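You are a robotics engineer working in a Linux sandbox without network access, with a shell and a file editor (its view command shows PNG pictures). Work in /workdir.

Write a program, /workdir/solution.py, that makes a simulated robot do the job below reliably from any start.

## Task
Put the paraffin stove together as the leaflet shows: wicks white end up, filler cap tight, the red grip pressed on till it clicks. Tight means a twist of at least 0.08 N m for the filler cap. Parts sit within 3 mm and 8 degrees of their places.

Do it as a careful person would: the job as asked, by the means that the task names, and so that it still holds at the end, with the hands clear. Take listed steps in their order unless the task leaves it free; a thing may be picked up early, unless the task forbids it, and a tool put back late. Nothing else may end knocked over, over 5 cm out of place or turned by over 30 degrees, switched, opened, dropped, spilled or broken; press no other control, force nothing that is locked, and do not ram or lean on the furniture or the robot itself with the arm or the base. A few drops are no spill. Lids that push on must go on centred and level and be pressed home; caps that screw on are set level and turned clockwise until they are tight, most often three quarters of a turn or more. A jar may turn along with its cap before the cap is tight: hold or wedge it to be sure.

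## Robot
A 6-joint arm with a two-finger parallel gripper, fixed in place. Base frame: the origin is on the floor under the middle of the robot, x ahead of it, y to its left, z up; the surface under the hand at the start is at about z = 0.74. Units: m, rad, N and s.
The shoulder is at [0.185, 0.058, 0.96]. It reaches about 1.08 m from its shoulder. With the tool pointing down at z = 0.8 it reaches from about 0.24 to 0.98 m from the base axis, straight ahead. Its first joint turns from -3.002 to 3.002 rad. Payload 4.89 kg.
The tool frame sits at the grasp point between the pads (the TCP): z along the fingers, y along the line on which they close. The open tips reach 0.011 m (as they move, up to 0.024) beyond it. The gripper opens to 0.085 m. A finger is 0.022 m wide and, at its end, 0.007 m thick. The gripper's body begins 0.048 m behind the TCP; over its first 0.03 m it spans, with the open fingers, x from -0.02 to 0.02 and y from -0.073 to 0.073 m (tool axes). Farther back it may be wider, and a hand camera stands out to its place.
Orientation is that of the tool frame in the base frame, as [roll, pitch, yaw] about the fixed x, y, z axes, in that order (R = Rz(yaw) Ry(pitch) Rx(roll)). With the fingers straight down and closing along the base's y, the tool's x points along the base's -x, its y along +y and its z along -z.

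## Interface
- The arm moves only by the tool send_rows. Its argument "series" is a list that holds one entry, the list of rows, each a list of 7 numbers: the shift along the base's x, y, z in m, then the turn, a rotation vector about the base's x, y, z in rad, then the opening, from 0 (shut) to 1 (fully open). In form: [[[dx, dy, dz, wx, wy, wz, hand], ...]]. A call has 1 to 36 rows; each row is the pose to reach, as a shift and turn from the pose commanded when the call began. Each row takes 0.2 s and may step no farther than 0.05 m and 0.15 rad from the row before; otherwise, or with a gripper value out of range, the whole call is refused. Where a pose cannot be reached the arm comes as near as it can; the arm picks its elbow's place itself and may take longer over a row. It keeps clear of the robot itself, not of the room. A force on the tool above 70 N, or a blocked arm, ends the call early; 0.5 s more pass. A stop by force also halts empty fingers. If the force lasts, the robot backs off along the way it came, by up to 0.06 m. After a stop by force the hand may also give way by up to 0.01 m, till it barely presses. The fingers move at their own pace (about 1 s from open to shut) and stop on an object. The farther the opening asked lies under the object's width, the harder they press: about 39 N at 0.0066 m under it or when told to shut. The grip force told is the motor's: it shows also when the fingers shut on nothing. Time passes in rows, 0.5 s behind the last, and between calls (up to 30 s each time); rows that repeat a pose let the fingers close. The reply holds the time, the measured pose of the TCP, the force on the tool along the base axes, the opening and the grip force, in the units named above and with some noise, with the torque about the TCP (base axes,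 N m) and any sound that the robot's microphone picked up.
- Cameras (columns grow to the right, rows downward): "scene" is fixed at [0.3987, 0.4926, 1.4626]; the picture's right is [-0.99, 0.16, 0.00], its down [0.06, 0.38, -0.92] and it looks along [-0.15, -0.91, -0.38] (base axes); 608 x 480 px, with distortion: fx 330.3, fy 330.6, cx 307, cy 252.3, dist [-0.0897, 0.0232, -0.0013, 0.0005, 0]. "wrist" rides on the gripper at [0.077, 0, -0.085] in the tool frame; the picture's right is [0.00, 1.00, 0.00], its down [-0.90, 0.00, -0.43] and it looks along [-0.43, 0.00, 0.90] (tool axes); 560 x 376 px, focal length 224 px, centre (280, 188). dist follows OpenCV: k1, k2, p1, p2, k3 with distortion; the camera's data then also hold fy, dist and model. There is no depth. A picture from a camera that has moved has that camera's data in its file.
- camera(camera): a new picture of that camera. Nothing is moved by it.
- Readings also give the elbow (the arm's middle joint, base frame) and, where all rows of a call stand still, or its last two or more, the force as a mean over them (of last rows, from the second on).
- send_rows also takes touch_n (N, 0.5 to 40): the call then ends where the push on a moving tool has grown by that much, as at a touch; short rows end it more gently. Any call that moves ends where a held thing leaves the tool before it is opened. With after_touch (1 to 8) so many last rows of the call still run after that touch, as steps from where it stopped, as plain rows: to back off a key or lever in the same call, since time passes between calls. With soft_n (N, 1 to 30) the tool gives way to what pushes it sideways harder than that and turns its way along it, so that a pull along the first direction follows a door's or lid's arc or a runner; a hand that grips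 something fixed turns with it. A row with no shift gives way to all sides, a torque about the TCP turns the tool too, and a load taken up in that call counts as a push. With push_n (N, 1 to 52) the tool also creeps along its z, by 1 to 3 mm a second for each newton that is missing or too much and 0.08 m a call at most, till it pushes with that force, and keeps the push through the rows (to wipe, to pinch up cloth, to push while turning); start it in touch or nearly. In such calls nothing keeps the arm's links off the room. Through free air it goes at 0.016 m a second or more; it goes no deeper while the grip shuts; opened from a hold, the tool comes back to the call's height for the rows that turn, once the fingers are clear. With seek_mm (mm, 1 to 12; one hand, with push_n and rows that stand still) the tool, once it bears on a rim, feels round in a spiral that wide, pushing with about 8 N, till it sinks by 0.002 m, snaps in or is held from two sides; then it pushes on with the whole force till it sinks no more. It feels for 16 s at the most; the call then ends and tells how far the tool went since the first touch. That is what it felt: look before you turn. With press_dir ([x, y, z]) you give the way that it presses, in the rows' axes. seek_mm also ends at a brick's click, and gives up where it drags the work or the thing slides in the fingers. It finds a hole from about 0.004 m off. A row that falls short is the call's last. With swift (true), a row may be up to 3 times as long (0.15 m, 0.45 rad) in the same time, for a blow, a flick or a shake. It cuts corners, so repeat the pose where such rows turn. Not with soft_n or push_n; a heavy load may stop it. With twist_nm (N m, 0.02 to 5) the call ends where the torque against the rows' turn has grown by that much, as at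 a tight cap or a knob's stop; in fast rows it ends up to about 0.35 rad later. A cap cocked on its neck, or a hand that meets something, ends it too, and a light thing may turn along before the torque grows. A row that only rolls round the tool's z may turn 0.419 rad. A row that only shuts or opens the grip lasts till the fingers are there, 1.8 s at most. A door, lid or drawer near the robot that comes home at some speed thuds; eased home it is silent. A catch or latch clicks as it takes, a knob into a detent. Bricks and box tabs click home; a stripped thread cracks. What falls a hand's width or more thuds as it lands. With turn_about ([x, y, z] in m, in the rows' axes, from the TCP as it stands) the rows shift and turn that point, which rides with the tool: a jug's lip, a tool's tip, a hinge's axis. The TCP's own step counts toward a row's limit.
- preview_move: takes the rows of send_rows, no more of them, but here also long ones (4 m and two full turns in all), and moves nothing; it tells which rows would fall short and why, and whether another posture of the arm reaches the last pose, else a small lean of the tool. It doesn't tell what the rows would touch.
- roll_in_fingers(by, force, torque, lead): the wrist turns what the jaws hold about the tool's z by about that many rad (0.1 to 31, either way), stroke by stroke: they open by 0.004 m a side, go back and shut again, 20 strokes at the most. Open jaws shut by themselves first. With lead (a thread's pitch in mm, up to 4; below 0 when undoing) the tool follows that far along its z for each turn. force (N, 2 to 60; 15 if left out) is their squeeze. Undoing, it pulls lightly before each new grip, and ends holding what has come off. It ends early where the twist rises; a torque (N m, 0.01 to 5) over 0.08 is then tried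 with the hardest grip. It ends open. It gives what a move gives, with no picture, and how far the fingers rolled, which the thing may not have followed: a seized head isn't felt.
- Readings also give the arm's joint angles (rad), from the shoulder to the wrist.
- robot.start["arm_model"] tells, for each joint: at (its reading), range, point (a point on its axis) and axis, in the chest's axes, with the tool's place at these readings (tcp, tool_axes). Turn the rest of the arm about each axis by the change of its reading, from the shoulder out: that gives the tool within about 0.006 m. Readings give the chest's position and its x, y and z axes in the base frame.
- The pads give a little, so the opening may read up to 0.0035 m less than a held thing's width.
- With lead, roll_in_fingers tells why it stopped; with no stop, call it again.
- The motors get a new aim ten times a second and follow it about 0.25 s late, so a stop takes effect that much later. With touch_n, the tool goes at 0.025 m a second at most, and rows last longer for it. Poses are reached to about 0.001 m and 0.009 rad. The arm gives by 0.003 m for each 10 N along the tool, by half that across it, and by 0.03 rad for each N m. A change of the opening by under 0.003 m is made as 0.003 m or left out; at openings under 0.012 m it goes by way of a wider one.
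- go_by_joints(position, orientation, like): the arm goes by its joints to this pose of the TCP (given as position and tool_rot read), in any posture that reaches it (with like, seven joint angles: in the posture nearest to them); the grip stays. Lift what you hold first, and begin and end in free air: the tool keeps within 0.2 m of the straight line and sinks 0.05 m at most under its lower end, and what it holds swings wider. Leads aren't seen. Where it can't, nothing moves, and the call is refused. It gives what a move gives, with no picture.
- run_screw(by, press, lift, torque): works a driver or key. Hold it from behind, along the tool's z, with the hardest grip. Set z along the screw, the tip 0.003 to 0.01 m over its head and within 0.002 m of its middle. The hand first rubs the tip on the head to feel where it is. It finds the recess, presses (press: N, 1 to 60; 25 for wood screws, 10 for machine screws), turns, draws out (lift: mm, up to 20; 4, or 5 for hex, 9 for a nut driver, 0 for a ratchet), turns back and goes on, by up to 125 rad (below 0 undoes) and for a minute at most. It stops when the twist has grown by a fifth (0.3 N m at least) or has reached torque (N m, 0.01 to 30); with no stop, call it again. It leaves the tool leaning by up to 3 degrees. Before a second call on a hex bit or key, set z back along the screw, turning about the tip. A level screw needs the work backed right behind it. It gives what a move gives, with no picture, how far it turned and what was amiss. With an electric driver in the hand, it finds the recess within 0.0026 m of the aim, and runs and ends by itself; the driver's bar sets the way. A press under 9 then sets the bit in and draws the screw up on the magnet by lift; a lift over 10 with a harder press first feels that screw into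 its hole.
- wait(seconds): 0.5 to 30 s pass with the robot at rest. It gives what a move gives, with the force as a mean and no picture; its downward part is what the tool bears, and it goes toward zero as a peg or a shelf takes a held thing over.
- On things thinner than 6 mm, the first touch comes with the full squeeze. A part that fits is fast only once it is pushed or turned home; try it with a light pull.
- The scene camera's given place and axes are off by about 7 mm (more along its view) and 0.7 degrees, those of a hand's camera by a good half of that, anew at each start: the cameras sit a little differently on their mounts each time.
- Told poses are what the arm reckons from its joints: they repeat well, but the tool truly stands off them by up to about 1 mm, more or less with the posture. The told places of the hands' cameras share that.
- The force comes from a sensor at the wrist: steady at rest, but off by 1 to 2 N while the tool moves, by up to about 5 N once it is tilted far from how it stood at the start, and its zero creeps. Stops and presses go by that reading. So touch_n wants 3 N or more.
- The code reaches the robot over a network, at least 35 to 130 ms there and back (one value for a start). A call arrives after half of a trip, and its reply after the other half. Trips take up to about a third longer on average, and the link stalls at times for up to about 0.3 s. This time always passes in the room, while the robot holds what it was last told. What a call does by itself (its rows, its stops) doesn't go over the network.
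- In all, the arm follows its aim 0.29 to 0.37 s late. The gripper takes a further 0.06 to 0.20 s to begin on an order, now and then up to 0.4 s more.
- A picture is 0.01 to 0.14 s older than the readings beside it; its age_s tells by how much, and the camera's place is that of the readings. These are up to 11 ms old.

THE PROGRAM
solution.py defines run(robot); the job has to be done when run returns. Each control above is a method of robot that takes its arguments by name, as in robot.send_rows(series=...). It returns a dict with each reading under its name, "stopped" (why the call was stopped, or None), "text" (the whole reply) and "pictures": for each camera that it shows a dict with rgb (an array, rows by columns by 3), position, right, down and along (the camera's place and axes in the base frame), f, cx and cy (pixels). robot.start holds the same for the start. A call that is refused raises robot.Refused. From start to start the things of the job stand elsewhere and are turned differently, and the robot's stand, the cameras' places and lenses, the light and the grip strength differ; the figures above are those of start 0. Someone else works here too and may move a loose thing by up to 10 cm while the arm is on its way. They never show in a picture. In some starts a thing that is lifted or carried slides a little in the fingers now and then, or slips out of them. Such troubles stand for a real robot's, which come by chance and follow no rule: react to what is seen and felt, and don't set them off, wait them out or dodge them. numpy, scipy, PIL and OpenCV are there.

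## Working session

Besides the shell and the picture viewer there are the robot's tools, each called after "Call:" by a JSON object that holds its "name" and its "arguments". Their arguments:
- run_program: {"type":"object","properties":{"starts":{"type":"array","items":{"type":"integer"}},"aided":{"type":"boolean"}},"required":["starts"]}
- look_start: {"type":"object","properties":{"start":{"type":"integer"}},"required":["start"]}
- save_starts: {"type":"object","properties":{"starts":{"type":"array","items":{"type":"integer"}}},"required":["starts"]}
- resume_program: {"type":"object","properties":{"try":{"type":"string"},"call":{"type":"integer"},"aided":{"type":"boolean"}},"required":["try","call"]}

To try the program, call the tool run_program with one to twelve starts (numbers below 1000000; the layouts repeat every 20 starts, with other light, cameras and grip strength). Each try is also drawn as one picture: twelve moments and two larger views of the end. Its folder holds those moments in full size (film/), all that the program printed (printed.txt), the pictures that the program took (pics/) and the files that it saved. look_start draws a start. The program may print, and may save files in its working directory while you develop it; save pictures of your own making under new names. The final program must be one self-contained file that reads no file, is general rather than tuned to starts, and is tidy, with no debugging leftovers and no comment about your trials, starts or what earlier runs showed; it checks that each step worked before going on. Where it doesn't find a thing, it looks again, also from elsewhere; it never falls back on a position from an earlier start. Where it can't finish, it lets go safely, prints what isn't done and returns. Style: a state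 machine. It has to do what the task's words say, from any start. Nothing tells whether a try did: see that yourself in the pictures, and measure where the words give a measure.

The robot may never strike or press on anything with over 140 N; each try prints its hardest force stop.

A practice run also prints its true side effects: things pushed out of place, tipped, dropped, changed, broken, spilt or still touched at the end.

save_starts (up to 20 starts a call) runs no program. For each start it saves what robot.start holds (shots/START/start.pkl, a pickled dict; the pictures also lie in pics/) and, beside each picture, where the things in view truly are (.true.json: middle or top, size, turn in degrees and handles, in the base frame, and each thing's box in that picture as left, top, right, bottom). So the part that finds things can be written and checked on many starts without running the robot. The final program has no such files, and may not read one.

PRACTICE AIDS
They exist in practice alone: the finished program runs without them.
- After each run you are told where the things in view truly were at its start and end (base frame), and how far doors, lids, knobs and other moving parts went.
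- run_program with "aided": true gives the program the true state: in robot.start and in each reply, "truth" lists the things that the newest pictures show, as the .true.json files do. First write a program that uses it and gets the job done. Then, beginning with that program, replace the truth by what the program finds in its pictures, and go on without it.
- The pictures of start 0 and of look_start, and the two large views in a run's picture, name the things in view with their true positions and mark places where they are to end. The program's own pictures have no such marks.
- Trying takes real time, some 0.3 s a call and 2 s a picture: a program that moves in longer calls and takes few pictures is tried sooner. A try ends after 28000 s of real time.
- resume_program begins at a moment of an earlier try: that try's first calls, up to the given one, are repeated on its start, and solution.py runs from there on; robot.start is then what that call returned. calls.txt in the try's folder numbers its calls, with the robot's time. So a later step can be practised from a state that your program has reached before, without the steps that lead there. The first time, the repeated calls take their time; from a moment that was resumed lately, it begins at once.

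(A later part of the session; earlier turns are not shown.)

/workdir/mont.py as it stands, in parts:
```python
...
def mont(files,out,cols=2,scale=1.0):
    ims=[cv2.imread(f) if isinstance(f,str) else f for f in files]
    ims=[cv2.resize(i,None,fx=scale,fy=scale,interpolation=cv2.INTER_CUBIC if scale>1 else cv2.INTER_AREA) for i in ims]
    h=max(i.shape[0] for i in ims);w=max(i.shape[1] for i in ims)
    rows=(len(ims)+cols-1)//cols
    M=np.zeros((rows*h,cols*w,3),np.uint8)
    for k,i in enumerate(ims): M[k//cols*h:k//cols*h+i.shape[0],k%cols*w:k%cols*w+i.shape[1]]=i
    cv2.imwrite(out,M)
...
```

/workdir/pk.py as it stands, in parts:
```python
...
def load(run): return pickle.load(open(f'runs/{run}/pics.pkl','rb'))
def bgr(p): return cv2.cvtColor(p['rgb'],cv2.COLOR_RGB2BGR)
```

```bash
cd /workdir; ls; ls src runs; cat src/a_head.py src/b_arm.py src/c_view.py x5.py
```

```text
ba0.py
geo.py
m1.py
m2.py
m3.py
m4.py
m5.py
meas.py
mont.py
pics
pk.py
runs
shots
solution.py
src
start0
v
x1.py
x2.py
x3.py
x4.py
x5.py
xh.py
xlib.py
runs:
002_start1
003_start1
004_start1
005_start1
006_start1
007_start10
007_start19
007_start4
007_start5
007_start6
007_start7

src:
a_head.py
b_arm.py
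c_view.py
"""Assemble the paraffin stove in the leaflet's order, guided by the wrist camera and by touch."""
import cv2
import numpy as np
from scipy.optimize import least_squares
from scipy.spatial.transform import Rotation

UP = np.array([0.0, 0.0, 1.0])
TAU = 2 * np.pi


# ---------------------------------------------------------------- geometry

def unit(v):
    return v / np.maximum(np.linalg.norm(v, axis=-1, keepdims=True), 1e-12)


def wrap(angle, period=TAU):
    return (angle + period / 2) % period - period / 2


def turn(vector):
    return Rotation.from_rotvec(vector).as_matrix()


def yawed(angle):
    return turn(UP * angle)


def radial(angle):
    angle = np.asarray(angle, float)
    return np.stack([np.cos(angle), np.sin(angle), np.zeros_like(angle)], -1)


def bearing(v):
    return float(np.arctan2(v[1], v[0]))


def flat(v):
    return float(np.hypot(v[0], v[1]))


def at_height(p, z):
    return np.array([p[0], p[1], z])


def hand_down(heading, lean=0.0):
    """Tool axes with the fingers down (leaning ahead by `lean`) and the camera facing `heading`."""
    return yawed(heading) @ turn([0, -lean, 0]) @ np.diag([-1.0, 1.0, -1.0])


class Pose:
    """A rigid frame: origin p and axes R (as columns)."""

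    def __init__(self, p, R=None):
        self.p = np.array(p, float)
        self.R = np.eye(3) if R is None else np.array(R, float)

    def __matmul__(self, other):
        return Pose(self.p + self.R @ other.p, self.R @ other.R)

    def __call__(self, points):
        return np.asarray(points, float) @ self.R.T + self.p

    def inv(self):
        return Pose(-self.R.T @ self.p, self.R.T)

    def nudged(self, step):
        """This frame shifted and turned about its origin, both in the outer axes."""
        return Pose(self.p + step[:3], turn(step[3:6]) @ self.R)

    @property
    def axis(self):
        return self.R[:, 2]

    @property
    def yaw(self):
        return bearing(self.R[:, 0])

    @property
    def tilt(self):
        return float(np.arccos(np.clip(self.R[2, 2], -1, 1)))


class Trouble(Exception):
    """A step did not go as planned; the text says what was seen or felt."""


# ---------------------------------------------------------------- the arm

FULL_GAP = 0.085
PAD_LENGTH = 0.0375


def tip_reach(gap):
    """How far the fingertips stand beyond the TCP; they swing on a parallel linkage."""
    return float(np.sqrt(0.05714 ** 2 - (gap / 2 - 0.0049) ** 2) - 0.0328)


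def hand_balls(gap):
    """The hand as balls in the tool frame: rows of x, y, z, radius."""
    tip, half = tip_reach(gap), gap / 2
    balls = [(0, 0, -0.088, 0.04), (0, 0, -0.13, 0.045), (0, 0, -0.18, 0.045), (0, 0, -0.24, 0.06),
             (0.088, 0, -0.1, 0.026), (0.06, 0, -0.12, 0.02), (-0.055, 0, -0.11, 0.026)]
    for side in (-1, 1):
        balls += [(x, side * (half + 0.0035), tip - z, 0.0035)
                  for x in (-0.008, 0, 0.008) for z in (0.0035, 0.013, 0.023, 0.034)]
        balls += [(x, side * (half + 0.008), tip - z, 0.006) for x in (-0.004, 0.004) for z in (0.02, 0.03)]
        balls += [(0, side * (half + 0.012), tip - 0.047, 0.016), (0, side * (0.04 + 0.18 * gap), -0.06, 0.02)]
    return np.array(balls)


class Reach:
    """What the arm can reach, from the link lengths in the robot's own model."""

    def __init__(self, start):
        model = start["arm_model"]
        points = np.array(model["point"]) + start["chest position"]
        tcp = np.array(model["tcp"]) + start["chest position"]
        along, hinge = np.array(model["tool_axes"][2]), np.array(model["axis"][1])

        def span(a, b):
            return np.linalg.norm(np.cross(b - a, hinge))

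        self.hand = (tcp - points[5]) @ along
        wrist = tcp - self.hand * along
        self.root = at_height(points[0], points[1][2])
        self.side = (wrist - self.root) @ hinge
        self.link = span(points[4], wrist)
        self.length = span(points[1], points[3]) + span(points[3], points[4])

    def azimuth(self, p):
        return bearing(p - self.root)

    def spare(self, pose):
        """How much further the two long links could stretch at this tool pose."""
        wrist = pose.p - self.hand * pose.axis - self.root
        swing = bearing(wrist) - np.arcsin(np.clip(self.side / max(flat(wrist), 1e-6), -1, 1))
        hinge = radial(swing + np.pi / 2)
        link = unit(np.cross(pose.axis, hinge))
        return self.length - np.linalg.norm(wrist - self.side * hinge - self.link * link)

    def leaned(self, pose):
        """The pose, leaning outward about the TCP no more than it takes to reach it."""
        hinge = radial(self.azimuth(pose.p) - np.pi / 2)
        for lean in np.arange(0, 0.7, 0.01):
            tried = Pose(pose.p, turn(hinge * lean) @ pose.R)
            if self.spare(tried) > 0.008:
                return tried
        return self.drawn_in(tried)

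    def drawn_in(self, pose):
        """The pose, moved toward the robot no more than it takes to reach it."""
        inward = -radial(self.azimuth(pose.p))
        for back in np.arange(0, 0.6, 0.005):
            tried = Pose(pose.p + inward * back, pose.R)
            if self.spare(tried) > 0.008:
                break
        return tried

    def heading(self, pose):
        """The way the camera faces, counted so that it never passes the wrist's stop."""
        azimuth = self.azimuth(pose.p)
        return azimuth + wrap(bearing(pose.R[:, 1]) - np.pi / 2 - azimuth)


class Arm:
    """Moves the tool, keeping track of the pose last commanded."""

    def __init__(self, robot):
        self.robot = robot
        self.reach = Reach(robot.start)
        self.reading = robot.start
        self.aim = self.pose
        self.opening = self.gap
        self.sounds = []
        self.lost = False

    @property
    def pose(self):
        return Pose(self.reading["position"], Rotation.from_euler("xyz", self.reading["tool_rot"]).as_matrix())

    @property
    def gap(self):
        return float(np.clip(self.reading["finger_gap"], 0, FULL_GAP))

    @property
    def force(self):
        return np.array(self.reading.get("mean force", self.reading["contact_force"]), float)

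    def note(self, reading):
        self.reading = reading
        self.sounds += [line[6:].strip() for line in reading["text"].splitlines() if line.startswith("heard:")]
        self.lost = self.lost or "left the tool" in (reading["stopped"] or "")

    def send(self, poses, **options):
        """Run the poses as rows; tell whether something stopped the arm on the way."""
        while poses:
            rows = []
            for pose in poses[:36]:
                spin = Rotation.from_matrix(pose.R @ self.aim.R.T).as_rotvec()
                if np.linalg.norm(spin) > 2.9:
                    break
                rows.append([*map(float, pose.p - self.aim.p), *map(float, spin), self.opening / FULL_GAP])
            self.note(self.robot.send_rows(series=[rows], **options))
            self.aim, poses = poses[len(rows) - 1], poses[len(rows):]
            if self.reading["stopped"] or "commanded pose" in self.reading["text"]:
                self.aim = self.pose
                return True
        return False

    def line(self, start, goal, step, spin=0.12):
        """Poses along a straight line, with the hand turning the way that the wrist allows."""
        first, last = self.reach.heading(start), self.reach.heading(goal)
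        base = yawed(-first) @ start.R
        tilt = Rotation.from_matrix(yawed(-last) @ goal.R @ base.T).as_rotvec()
        count = int(np.ceil(max(np.linalg.norm(goal.p - start.p) / step,
                                (abs(last - first) + np.linalg.norm(tilt)) / spin, 1)))
        return [Pose(start.p + (goal.p - start.p) * s, yawed(first + (last - first) * s) @ turn(tilt * s) @ base)
                for s in np.arange(1, count + 1) / count]

    def go(self, *goals, step=0.035):
        """Move through free air by way of these poses, and come to rest."""
        poses, last = [], self.aim
        for corner in goals:
            for pose in self.line(last, corner, step):
                pose = pose if self.reach.spare(pose) > 0.003 else self.reach.leaned(pose)
                poses += self.line(poses[-1] if poses else self.aim, pose, 0.048, 0.145)
            poses.append(poses[-1])
            last = corner
        if self.send(poses):
            raise Trouble(self.reading["stopped"] or "the arm fell short")
        if np.linalg.norm(self.pose.p - self.aim.p) > 0.004 and np.linalg.norm(self.force) < 6:
            self.aim = self.pose
            raise Trouble("the arm is not where it was sent")

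    def shift(self, offset, step=0.01):
        """Move by an offset without turning; tell whether the arm was stopped."""
        poses = self.line(self.aim, Pose(self.aim.p + offset, self.aim.R), step)
        return self.send(poses + poses[-1:])

    def feel(self, offset, force, step=0.004):
        """Move by an offset until the push has grown by `force`; tell whether it did."""
        return self.send(self.line(self.aim, Pose(self.aim.p + offset, self.aim.R), step), touch_n=force)

    def bring(self, point, target, tolerance=0.0005, tries=3):
        """Shift sideways until a point of the tool frame stands over the target."""
        for _ in range(tries):
            error = at_height(target - self.pose(point), 0)
            if flat(error) < tolerance:
                return
            self.shift(error * (1 if flat(error) > 0.0015 else 0.7))

    def set_gap(self, gap):
        self.opening = float(np.clip(gap, 0, FULL_GAP))
        self.send([self.aim])
        self.lost = False

    def rest(self, seconds=0.5):
        self.note(self.robot.wait(seconds=seconds))
        return self.force


# ---------------------------------------------------------------- pictures

def told_pose(picture):
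    u, _, vt = np.linalg.svd(np.stack([picture[k] for k in ("right", "down", "along")], 1).astype(float))
    return Pose(picture["position"], u @ vt)


def sample(image, pixels):
    """Bilinear samples of an image at pixel places of any shape; zero outside."""
    places = np.clip(pixels, -9, 9000).astype(np.float32).reshape(-1, 2)
    count = len(places)
    grid = np.concatenate([places, np.zeros((-count % 512 + 512, 2), np.float32)]).reshape(-1, 512, 2)
    values = cv2.remap(image, grid, None, cv2.INTER_LINEAR)
    return values.reshape(-1, *image.shape[2:])[:count].reshape(*pixels.shape[:-1], *image.shape[2:])


def hand_hulls(gap):
    """Convex pieces, in the tool frame, that cover what the wrist camera sees of the hand."""
    tip, half = tip_reach(gap), gap / 2

    def slab(side, x, inner, outer, z):
        return [(a, side * b, z) for a in (-x, x) for b in (inner, outer)]

    hulls = [slab(1, 0.04, -0.04, 0.04, -0.066) + slab(1, 0.04, -0.04, 0.04, -0.085)]
    for side in (-1, 1):
        hulls.append(slab(side, 0.011, half, half + 0.0075, tip) + slab(side, 0.011, half, half + 0.0075, tip - 0.04))
        hulls.append(slab(side, 0.008, half, half + 0.014, tip - 0.008)
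                     + slab(side, 0.014, half, half + 0.017, tip - 0.04))
        hulls.append(slab(side, 0.02, half - 0.001, half + 0.027, tip - 0.034)
                     + slab(side, 0.02, 0.003, 0.066 + 0.15 * gap, -0.07))
    return [np.array(h) for h in hulls]


class View:
    """A picture with its camera. `error` corrects the told camera: shift, turn and focal scale."""

    def __init__(self, picture, error=np.zeros(7), tool=None, gap=FULL_GAP):
        self.picture, self.told, self.tool, self.gap = picture, told_pose(picture), tool, gap
        self.size = np.array(picture["rgb"].shape[1::-1])
        self.rgb = cv2.GaussianBlur(picture["rgb"].astype(np.float32), (0, 0), 0.6)
        self.tone = np.sqrt(self.rgb + 8) * 20
        self.fields = {}
        self.correct(error)

    def correct(self, error):
        self.error = np.array(error)
        self.camera = self.camera_with(error)
        self.fields.clear()
        self.free = np.ones(self.rgb.shape[:2], np.float32)
        self.free[:3], self.free[-3:], self.free[:, :3], self.free[:, -3:] = 0, 0, 0, 0
        if self.tool is not None:
            for hull in hand_hulls(self.gap):
                corners = np.clip(self.project(self.tool(hull)), -3000, 3000)
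                cv2.fillConvexPoly(self.free, cv2.convexHull(np.round(corners).astype(np.int32)), 0)
            self.free = cv2.erode(self.free, np.ones((3, 3)))

    def camera_with(self, error):
        return self.told @ Pose(error[:3], turn(error[3:6]))

    def project(self, points, error=None):
        camera, error = (self.camera, self.error) if error is None else (self.camera_with(error), error)
        local = (points - camera.p) @ camera.R
        xy = local[..., :2] / np.maximum(local[..., 2:], 1e-3)
        picture = self.picture
        if "dist" in picture:
            k1, k2 = picture["dist"][:2]
            r2 = np.minimum((xy ** 2).sum(-1, keepdims=True), 3)
            xy = xy * (1 + k1 * r2 + k2 * r2 ** 2)
        focal = np.array([picture["f"], picture.get("fy", picture["f"])]) * (1 + error[6])
        return xy * focal + [picture["cx"], picture["cy"]]

    def pixel(self, point):
        """The size of one pixel at a point, in metres."""
        return float(max((point - self.camera.p) @ self.camera.axis, 0.05) / self.picture["f"])

    def sees(self, points):
        return sample(self.free, self.project(points)) > 0.9

    def colour(self, points):
        return sample(self.rgb, self.project(points))

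    def field(self, blur):
        """Edge directions as doubled angles, with strong and moderate edges counting nearly alike."""
        if blur not in self.fields:
            smooth = cv2.GaussianBlur(self.tone, (0, 0), 0.5 + 0.25 * blur)
            gx, gy = (cv2.Sobel(smooth, cv2.CV_32F, *d, scale=0.125) for d in ((1, 0), (0, 1)))
            doubled = np.dstack([(gx * gx - gy * gy).sum(2), 2 * (gx * gy).sum(2)])
            strength = np.linalg.norm(doubled, axis=2)
            nearby = cv2.GaussianBlur(cv2.dilate(strength, np.ones((3, 3))), (0, 0), 1.0)
            field = doubled * (self.free / (nearby + 25 + 4 * np.median(strength)))[..., None]
            self.fields[blur] = cv2.GaussianBlur(field, (0, 0), blur) if blur else field
        return self.fields[blur]

    def normals(self, points, tangents):
        pixels = self.project(points)
        along = unit(self.project(points + 1e-4 * tangents) - pixels)
        return pixels, np.stack([-along[..., 1], along[..., 0]], -1)

    def agreement(self, points, tangents, blur):
        """For each model point, how well a picture edge runs along it (-1 to 1), and if it is in sight."""
        pixels, n = self.normals(points, tangents)
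        field = sample(self.field(blur), pixels)
        fit = field[..., 0] * (n[..., 0] ** 2 - n[..., 1] ** 2) + field[..., 1] * 2 * n[..., 0] * n[..., 1]
        return fit, sample(self.free, pixels)

    def edges_near(self, points, tangents, signs, span):
        """The picture edge within `span` pixels of each model point: found?, place and normal.

        A row of `signs` that is not zero says how the colour has to change from inside to outside.
        """
        pixels, n = self.normals(points, tangents)
        steps = np.arange(-span - 0.5, span + 0.51, 0.25)
        profile = sample(self.tone, pixels[:, None] + n[:, None] * steps[:, None])
        slope, steps = profile[:, 4:] - profile[:, :-4], steps[2:-2]
        strength = np.where(signs.any(1)[:, None], (slope * signs[:, None]).sum(2), np.linalg.norm(slope, axis=2))
        peak = (strength[:, 1:-1] >= strength[:, :-2]) & (strength[:, 1:-1] > strength[:, 2:])
        merit = np.where(peak, strength[:, 1:-1], 0) * np.exp(-0.7 * (steps[1:-1] / span) ** 2)
        best, rows = merit.argmax(1) + 1, np.arange(len(points))
        before, top, after = (strength[rows, best + k] for k in (-1, 0, 1))
        offset = steps[best] + 0.125 * np.clip((before - after) / np.minimum(before - 2 * top + after, -1e-6), -1, 1)
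        places = pixels + n * offset[:, None]
        found = (merit.max(1) > 4) & (sample(self.free, pixels) > 0.9) & (sample(self.free, places) > 0.9)
        return found, places, n
import pickle
def green_spots(view):
    xs=np.arange(-1.2,1.2,.01);G=np.stack([*np.meshgrid(xs,xs),np.full((len(xs),)*2,.785)],-1)
    r,g,b=np.moveaxis(view.colour(G),-1,0)
    m=((g>1.25*r+2)&(g>1.1*b+2)&(np.hypot(G[...,0],G[...,1])<1.2)).astype(np.float32)
    s=cv2.blur(m,(25,25))-cv2.blur(m,(45,45));i=np.unravel_index(s.argmax(),s.shape)
    return G[i],s[i]
def run(robot):
    a=Arm(robot);pics=[]
    def pic(tag):
        p=dict(robot.camera(camera='wrist')['pictures']['wrist']);p.update(tag=tag,tool=(a.pose.p,a.pose.R),gap=a.gap);pics.append(p)
    S,s=green_spots(View(robot.start['pictures']['scene']));print(S,s)
    W=np.mean([t['centre'] for t in robot.start['truth'] if 'wick' in t['name']][:8],0)
    h=-np.pi/4;b=radial(h);l=radial(h+np.pi/2)
    a.go(Pose(at_height(a.aim.p,1.08),a.aim.R))
    a.opening=0
    a.go(a.reach.drawn_in(Pose(at_height(S,1.06),hand_down(h))));pic('first')
    S=W+.14*b-.25*l
    for k in (.33,-.35):
        a.go(a.reach.drawn_in(Pose(at_height(S+k*l+.02*b,1.07),hand_down(h))));pic('survey')
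    a.go(a.reach.drawn_in(Pose(at_height(S,1.05),hand_down(h))))
    for d in (0,2.0,-2.0):
        a.go(Pose(at_height(S,.93),hand_down(h+d)));pic('roll')
    a.go(Pose(at_height(S-.04*b,.91),hand_down(h,.35)));pic('lean')
    a.go(Pose(at_height(S,.875),hand_down(h)));pic('low')
    print(a.feel(-UP*.025,3,.002),a.pose.p,a.force)
    a.shift(UP*.05)
    pickle.dump(pics,open('pics.pkl','wb'))
```

```bash
cd /workdir; cat mont.py pk.py; ls shots/0 shots/0/pics; cat shots/0/pics/*scene.true.json | head -c 3000
```

```text
import sys,cv2,numpy as np
def mont(files,out,cols=2,scale=1.0):
    ims=[cv2.imread(f) if isinstance(f,str) else f for f in files]
    ims=[cv2.resize(i,None,fx=scale,fy=scale,interpolation=cv2.INTER_CUBIC if scale>1 else cv2.INTER_AREA) for i in ims]
    h=max(i.shape[0] for i in ims);w=max(i.shape[1] for i in ims)
    rows=(len(ims)+cols-1)//cols
    M=np.zeros((rows*h,cols*w,3),np.uint8)
    for k,i in enumerate(ims): M[k//cols*h:k//cols*h+i.shape[0],k%cols*w:k%cols*w+i.shape[1]]=i
    cv2.imwrite(out,M)
if __name__=='__main__':
    mont(sys.argv[4:],sys.argv[1],int(sys.argv[2]),float(sys.argv[3]))
import pickle,sys,cv2
from mont import mont
def load(run): return pickle.load(open(f'runs/{run}/pics.pkl','rb'))
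def bgr(p): return cv2.cvtColor(p['rgb'],cv2.COLOR_RGB2BGR)
shots/0:
pics
start.pkl

shots/0/pics:
000_scene.json
000_scene.png
000_scene.true.json
000_wrist.json
000_wrist.png
000_wrist.true.json
{"time_s": 0.0, "things": [{"name": "stove wick", "centre": [0.641, -0.182, 0.77], "size": [0.011, 0.011, 0.059], "yaw": -135.0, "tilt": 0, "foot_top_z": [0.74, 0.799], "box": [172, 393, 178, 407]}, {"name": "stove wick", "centre": [0.62, -0.203, 0.77], "size": [0.011, 0.011, 0.059], "yaw": -135.0, "tilt": 0, "foot_top_z": [0.74, 0.799], "box": [181, 387, 187, 400]}, {"name": "stove wick", "centre": [0.599, -0.224, 0.77], "size": [0.011, 0.011, 0.059], "yaw": -135.0, "tilt": 0, "foot_top_z": [0.74, 0.799], "box": [190, 380, 197, 393]}, {"name": "stove wick", "centre": [0.578, -0.245, 0.77], "size": [0.011, 0.011, 0.059], "yaw": -135.0, "tilt": 0, "foot_top_z": [0.74, 0.799], "box": [199, 374, 205, 387]}, {"name": "stove wick", "centre": [0.617, -0.158, 0.77], "size": [0.011, 0.011, 0.059], "yaw": -135.0, "tilt": 0, "foot_top_z": [0.74, 0.799], "box": [180, 399, 186, 413]}, {"name": "stove wick", "centre": [0.596, -0.179, 0.77], "size": [0.011, 0.011, 0.059], "yaw": -135.0, "tilt": 0, "foot_top_z": [0.74, 0.799], "box": [189, 393, 195, 406]}, {"name": "stove wick", "centre": [0.575, -0.2, 0.77], "size": [0.011, 0.011, 0.059], "yaw": -135.0, "tilt": 0, "foot_top_z": [0.74, 0.799], "box": [198, 386, 204, 399]}, {"name": "stove wick", "centre": [0.554, -0.221, 0.77], "size": [0.011, 0.011, 0.059], "yaw": -135.0, "tilt": 0, "foot_top_z": [0.74, 0.799], "box": [207, 379, 213, 393]}, {"name": "small pierced sleeve", "centre": [0.319, -0.607, 0.777], "size": [0.066, 0.066, 0.075], "yaw": -149.0, "tilt": 0, "foot_top_z": [0.74, 0.815], "box": [273, 293, 291, 318]}, {"name": "large pierced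 sleeve", "centre": [0.229, -0.849, 0.78], "size": [0.122, 0.122, 0.08], "yaw": -41.0, "tilt": 0, "foot_top_z": [0.74, 0.82], "box": [283, 262, 310, 289]}, {"name": "heat shield", "centre": [0.425, -0.765, 0.789], "size": [0.164, 0.164, 0.098], "yaw": -137.0, "tilt": 0, "foot_top_z": [0.74, 0.838], "box": [233, 267, 273, 306]}, {"name": "flame spreader", "centre": [0.149, -0.75, 0.753], "size": [0.074, 0.074, 0.026], "yaw": 137.0, "tilt": 0, "foot_top_z": [0.74, 0.766], "box": [310, 286, 326, 296]}, {"name": "stove post", "centre": [0.745, -0.123, 0.816], "size": [0.018, 0.018, 0.152], "yaw": -135.0, "tilt": 0, "foot_top_z": [0.74, 0.892], "box": [112, 388, 131, 428]}, {"name": "stove post", "centre": [0.771, -0.148, 0.816], "size": [0.018, 0.018, 0.152], "yaw": -135.0, "tilt": 0, "foot_top_z": [0.74, 0.892], "box": [105, 380, 122, 420]}, {"name": "stove post", "centre": [0.796, -0.174, 0.816], "size": [0.018, 0.018, 0.152], "yaw": -135.0, "tilt": 0, "foot_top_z": [0.74, 0.892], "box": [98, 374, 115, 413]}, {"name": "pot ring", "centre": [0.762, -0.353, 0.75], "size": [0.201, 0.208, 0.021], "yaw": -124.0, "tilt": 0, "foot_top_z": [0.74, 0.761], "box": [115, 345, 187, 402]}]}
```

```bash
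cd /workdir; python3 -c "
from pk import *
ims=[]
for s in (4,5,6,7,10,19):
    P=load(f'007_start{s}')
    ims+=[bgr(P[1]),bgr(P[0]),bgr(P[2])]
mont(ims[:9],'v/a.png',3,1.0);mont(ims[9:],'v/b.png',3,1.0)
"
```

```text
(no output)
```

View /workdir/v/a.png

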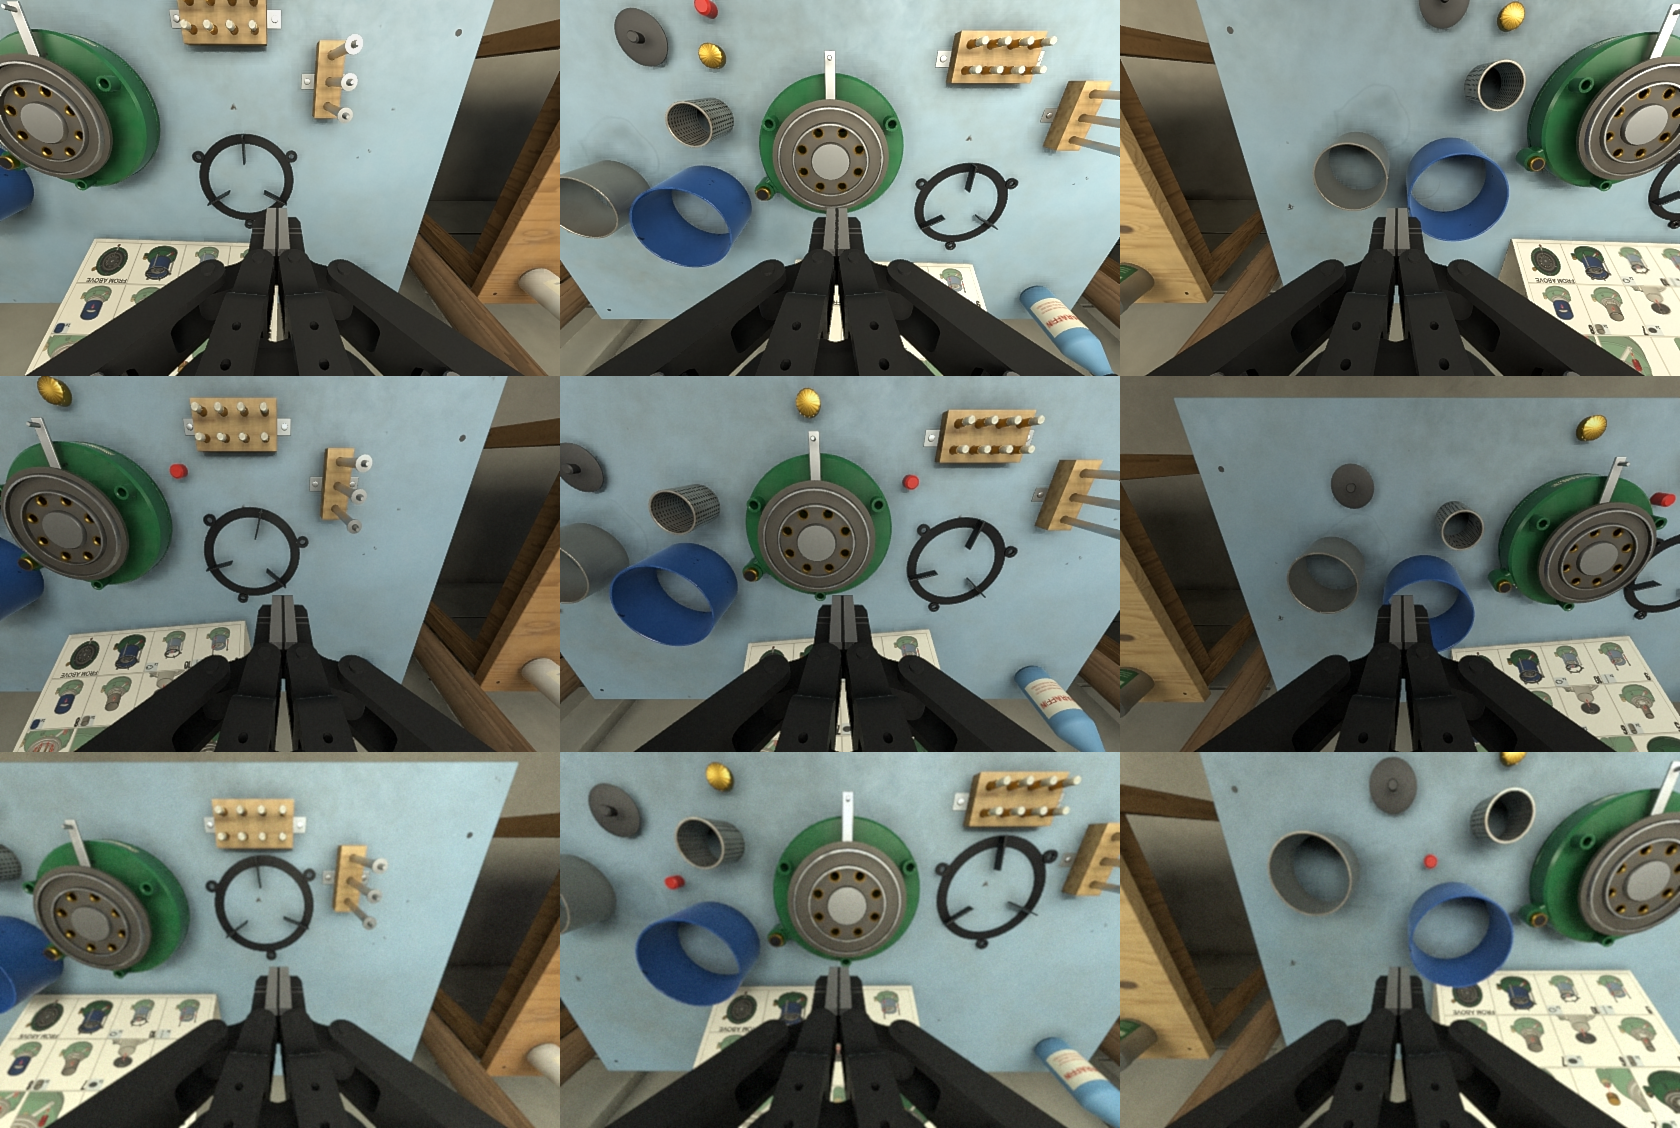

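View /workdir/v/b.png

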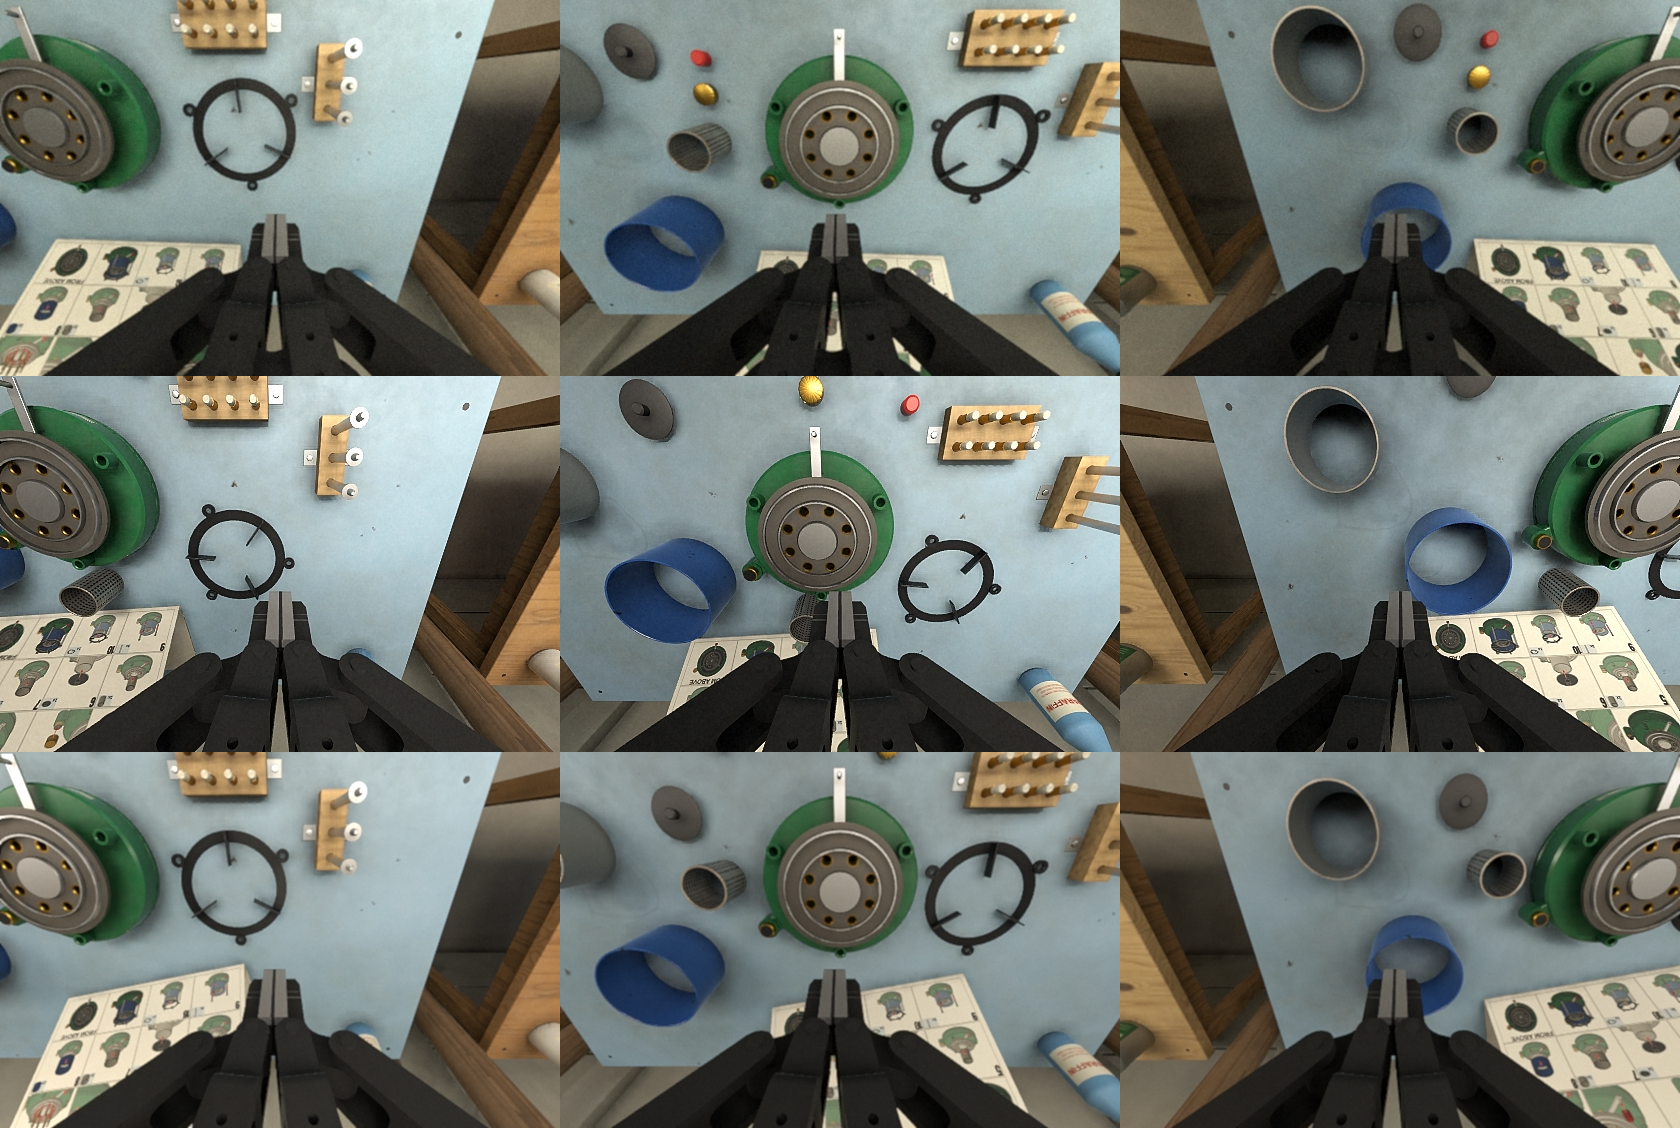

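```bash
cd /workdir; cat meas.py; cat m5.py; python3 -c "
from pk import *
for r in ('004_start1','005_start1','006_start1'):
    P=load(r);print(r,len(P),[k for k in P[0]]);print([p.get('tag') for p in P])
"
```

```text
exec(open('src/a_head.py').read())
from pk import *
np.set_printoptions(precision=4,suppress=True,linewidth=200)
class V:
    def __init__(s,p):
        R=np.stack([p['right'],p['down'],p['along']],1).astype(float);u,_,vt=np.linalg.svd(R)
        s.told=Pose(p['position'],u@vt);s.f=p['f'];s.c=np.array([p['cx'],p['cy']]);s.rgb=p['rgb']
        s.im=cv2.GaussianBlur(p['rgb'].astype(np.float32),(0,0),.6)
    def cam(s,cal): return s.told@Pose(cal[:3],turn(cal[3:6]))
    def proj(s,P,cal):
        q=s.cam(cal).inv()(P);return q[...,:2]/q[...,2:]*s.f*(1+cal[6])+s.c+cal[7:9]*100
    def find(s,P,T,cal,L,w=None):
        x=s.proj(P,cal);t=unit(s.proj(P+T*1e-4,cal)-x);n=np.stack([t[:,1],-t[:,0]],1)*-1
        o=np.arange(-L-.5,L+.51,.25);g=(x[:,None]+n[:,None]*o[None,:,None]).astype(np.float32)
        pr=cv2.remap(s.im,g[...,0],g[...,1],cv2.INTER_CUBIC)
        d=pr[:,4:]-pr[:,:-4];o=o[2:-2]
        sc=np.linalg.norm(d,axis=2) if w is None else d@np.array(w,float)
        k=np.argmax(sc,1);ok=(k>0)&(k<len(o)-1)&(sc.max(1)>6)&(x[:,0]>5)&(x[:,0]<555)&(x[:,1]>5)&((x[:,1]<215)|((abs(x[:,0]-285)<65)&(x[:,1]<320)))
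        k=np.clip(k,1,len(o)-2);i=np.arange(len(k));a,b,c=sc[i,k-1],sc[i,k],sc[i,k+1]
        off=o[k]+.25*np.clip((a-c)/(2*(a-2*b+c)-1e-9),-1,1)
        return ok,x+n*off[:,None],n
exec(open('meas.py').read())
TBm=yawed(-np.pi/4)
cal=np.array([-0.0034,0.005,-0.0007,0.0065,0.0041,-0.0019,0.0021,0,0])
import pickle
st=pickle.load(open('shots/1/start.pkl','rb'))
MOUNT=Pose(st['position'],Rotation.from_euler('xyz',st['tool_rot']).as_matrix()).inv()@V(st['pictures']['wrist']).told
def toolpose(p):
    return V(p).told@MOUNT.inv()
def fitc(p,c,r,z,w=None,Ls=(14,6,3,1.5),free=False):
    v=V(p);a=np.arange(120)*TAU/120;x=np.r_[(TBm@[*c,0])[:2],r]
    for L in Ls:
        f=lambda x:np.r_[x[:2],z]+radial(a)*x[2]
        ok,m,n=v.find(f(x),radial(a+np.pi/2),cal,L,w)
        x=least_squares(lambda x:np.r_[((v.proj(f(x),cal)-m)*n).sum(1)[ok],(x[2]-r)*(10 if free else 1e4)],x,loss='cauchy',f_scale=.5,x_scale=.001).x
    return (TBm.T@np.r_[x[:2],0])[:2],round(x[2],4),ok.sum()
if __name__=='__main__':
    A=load('004_start1');B=load('005_start1');C=load('006_start1')
    print(B[0]['reading'].keys(),B[0]['reading']['text'])
    for nm,p in (('4/20',A[20]),('6/4',C[4]),('6/7',C[7]),('6/11',C[11])): print('spreader',nm,fitc(p,(.632,-.376),.037,.748,[.3,.3,.3],free=True))
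    for nm,p in (('4/20',A[20]),('6/7',C[7]),('6/18',C[18])): print('large',nm,fitc(p,(.788,-.456),.061,.82,[-1,0,1],free=True))
    for nm,p in (('4/20',A[20]),('6/4',C[4]),('6/5',C[5]),('6/6',C[6])): print('small',nm,fitc(p,(.668,-.2355),.033,.815,[-1,0,1],Ls=(5,3,1.5),free=True),(TBm.T@toolpose(p).p))
    ims=[]
    for p,g in ((B[3],0),(B[0],.085)):
        v=V(p);T=toolpose(p);im=cv2.resize(np.clip(v.rgb[...,::-1]*2.,0,255).astype(np.uint8),None,fx=5,fy=5,interpolation=cv2.INTER_CUBIC)
        tp=.024 if g==0 else .011
        for sx in (1,-1):
          for sy in (1,-1):
            for y in (g/2,g/2+.007):
              for z in (tp,tp-.0375):
                q=v.proj(T([sx*.011,sy*y,z]),cal);cv2.circle(im,tuple(((q+.5)*5-.5).round().astype(int).tolist()),3,(255,0,255),-1)
        ims.append(im[950:1600,(1100 if g==0 else 700):(1800 if g==0 else 2200)])
    cv2.imwrite('v/a.png',np.hstack(ims))
004_start1 21 ['position', 'right', 'down', 'along', 'f', 'cx', 'cy', 'age_s', 'rgb', 'reading']
[None, None, None, None, None, None, None, None, None, None, None, None, None, None, None, None, None, None, None, None, None]
005_start1 27 ['position', 'right', 'down', 'along', 'f', 'cx', 'cy', 'age_s', 'rgb', 'reading']
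[None, None, None, None, None, None, None, None, None, None, None, None, None, None, None, None, None, None, None, None, None, None, None, None, None, None, None]
006_start1 53 ['position', 'right', 'down', 'along', 'f', 'cx', 'cy', 'age_s', 'rgb', 'reading']
[None, None, None, None, None, None, None, None, None, None, None, None, None, None, None, None, None, None, None, None, None, None, None, None, None, None, None, None, None, None, None, None, None, None, None, None, None, None, None, None, None, None, None, None, None, None, None, None, None, None, None, None, None]
```

```bash
cd /workdir; python3 -c "
from pk import *
P=load('007_start10')
mont([bgr(P[i]) for i in (3,4,6,7)],'v/a.png',2,1.5)
"
```

```text
(no output)
```

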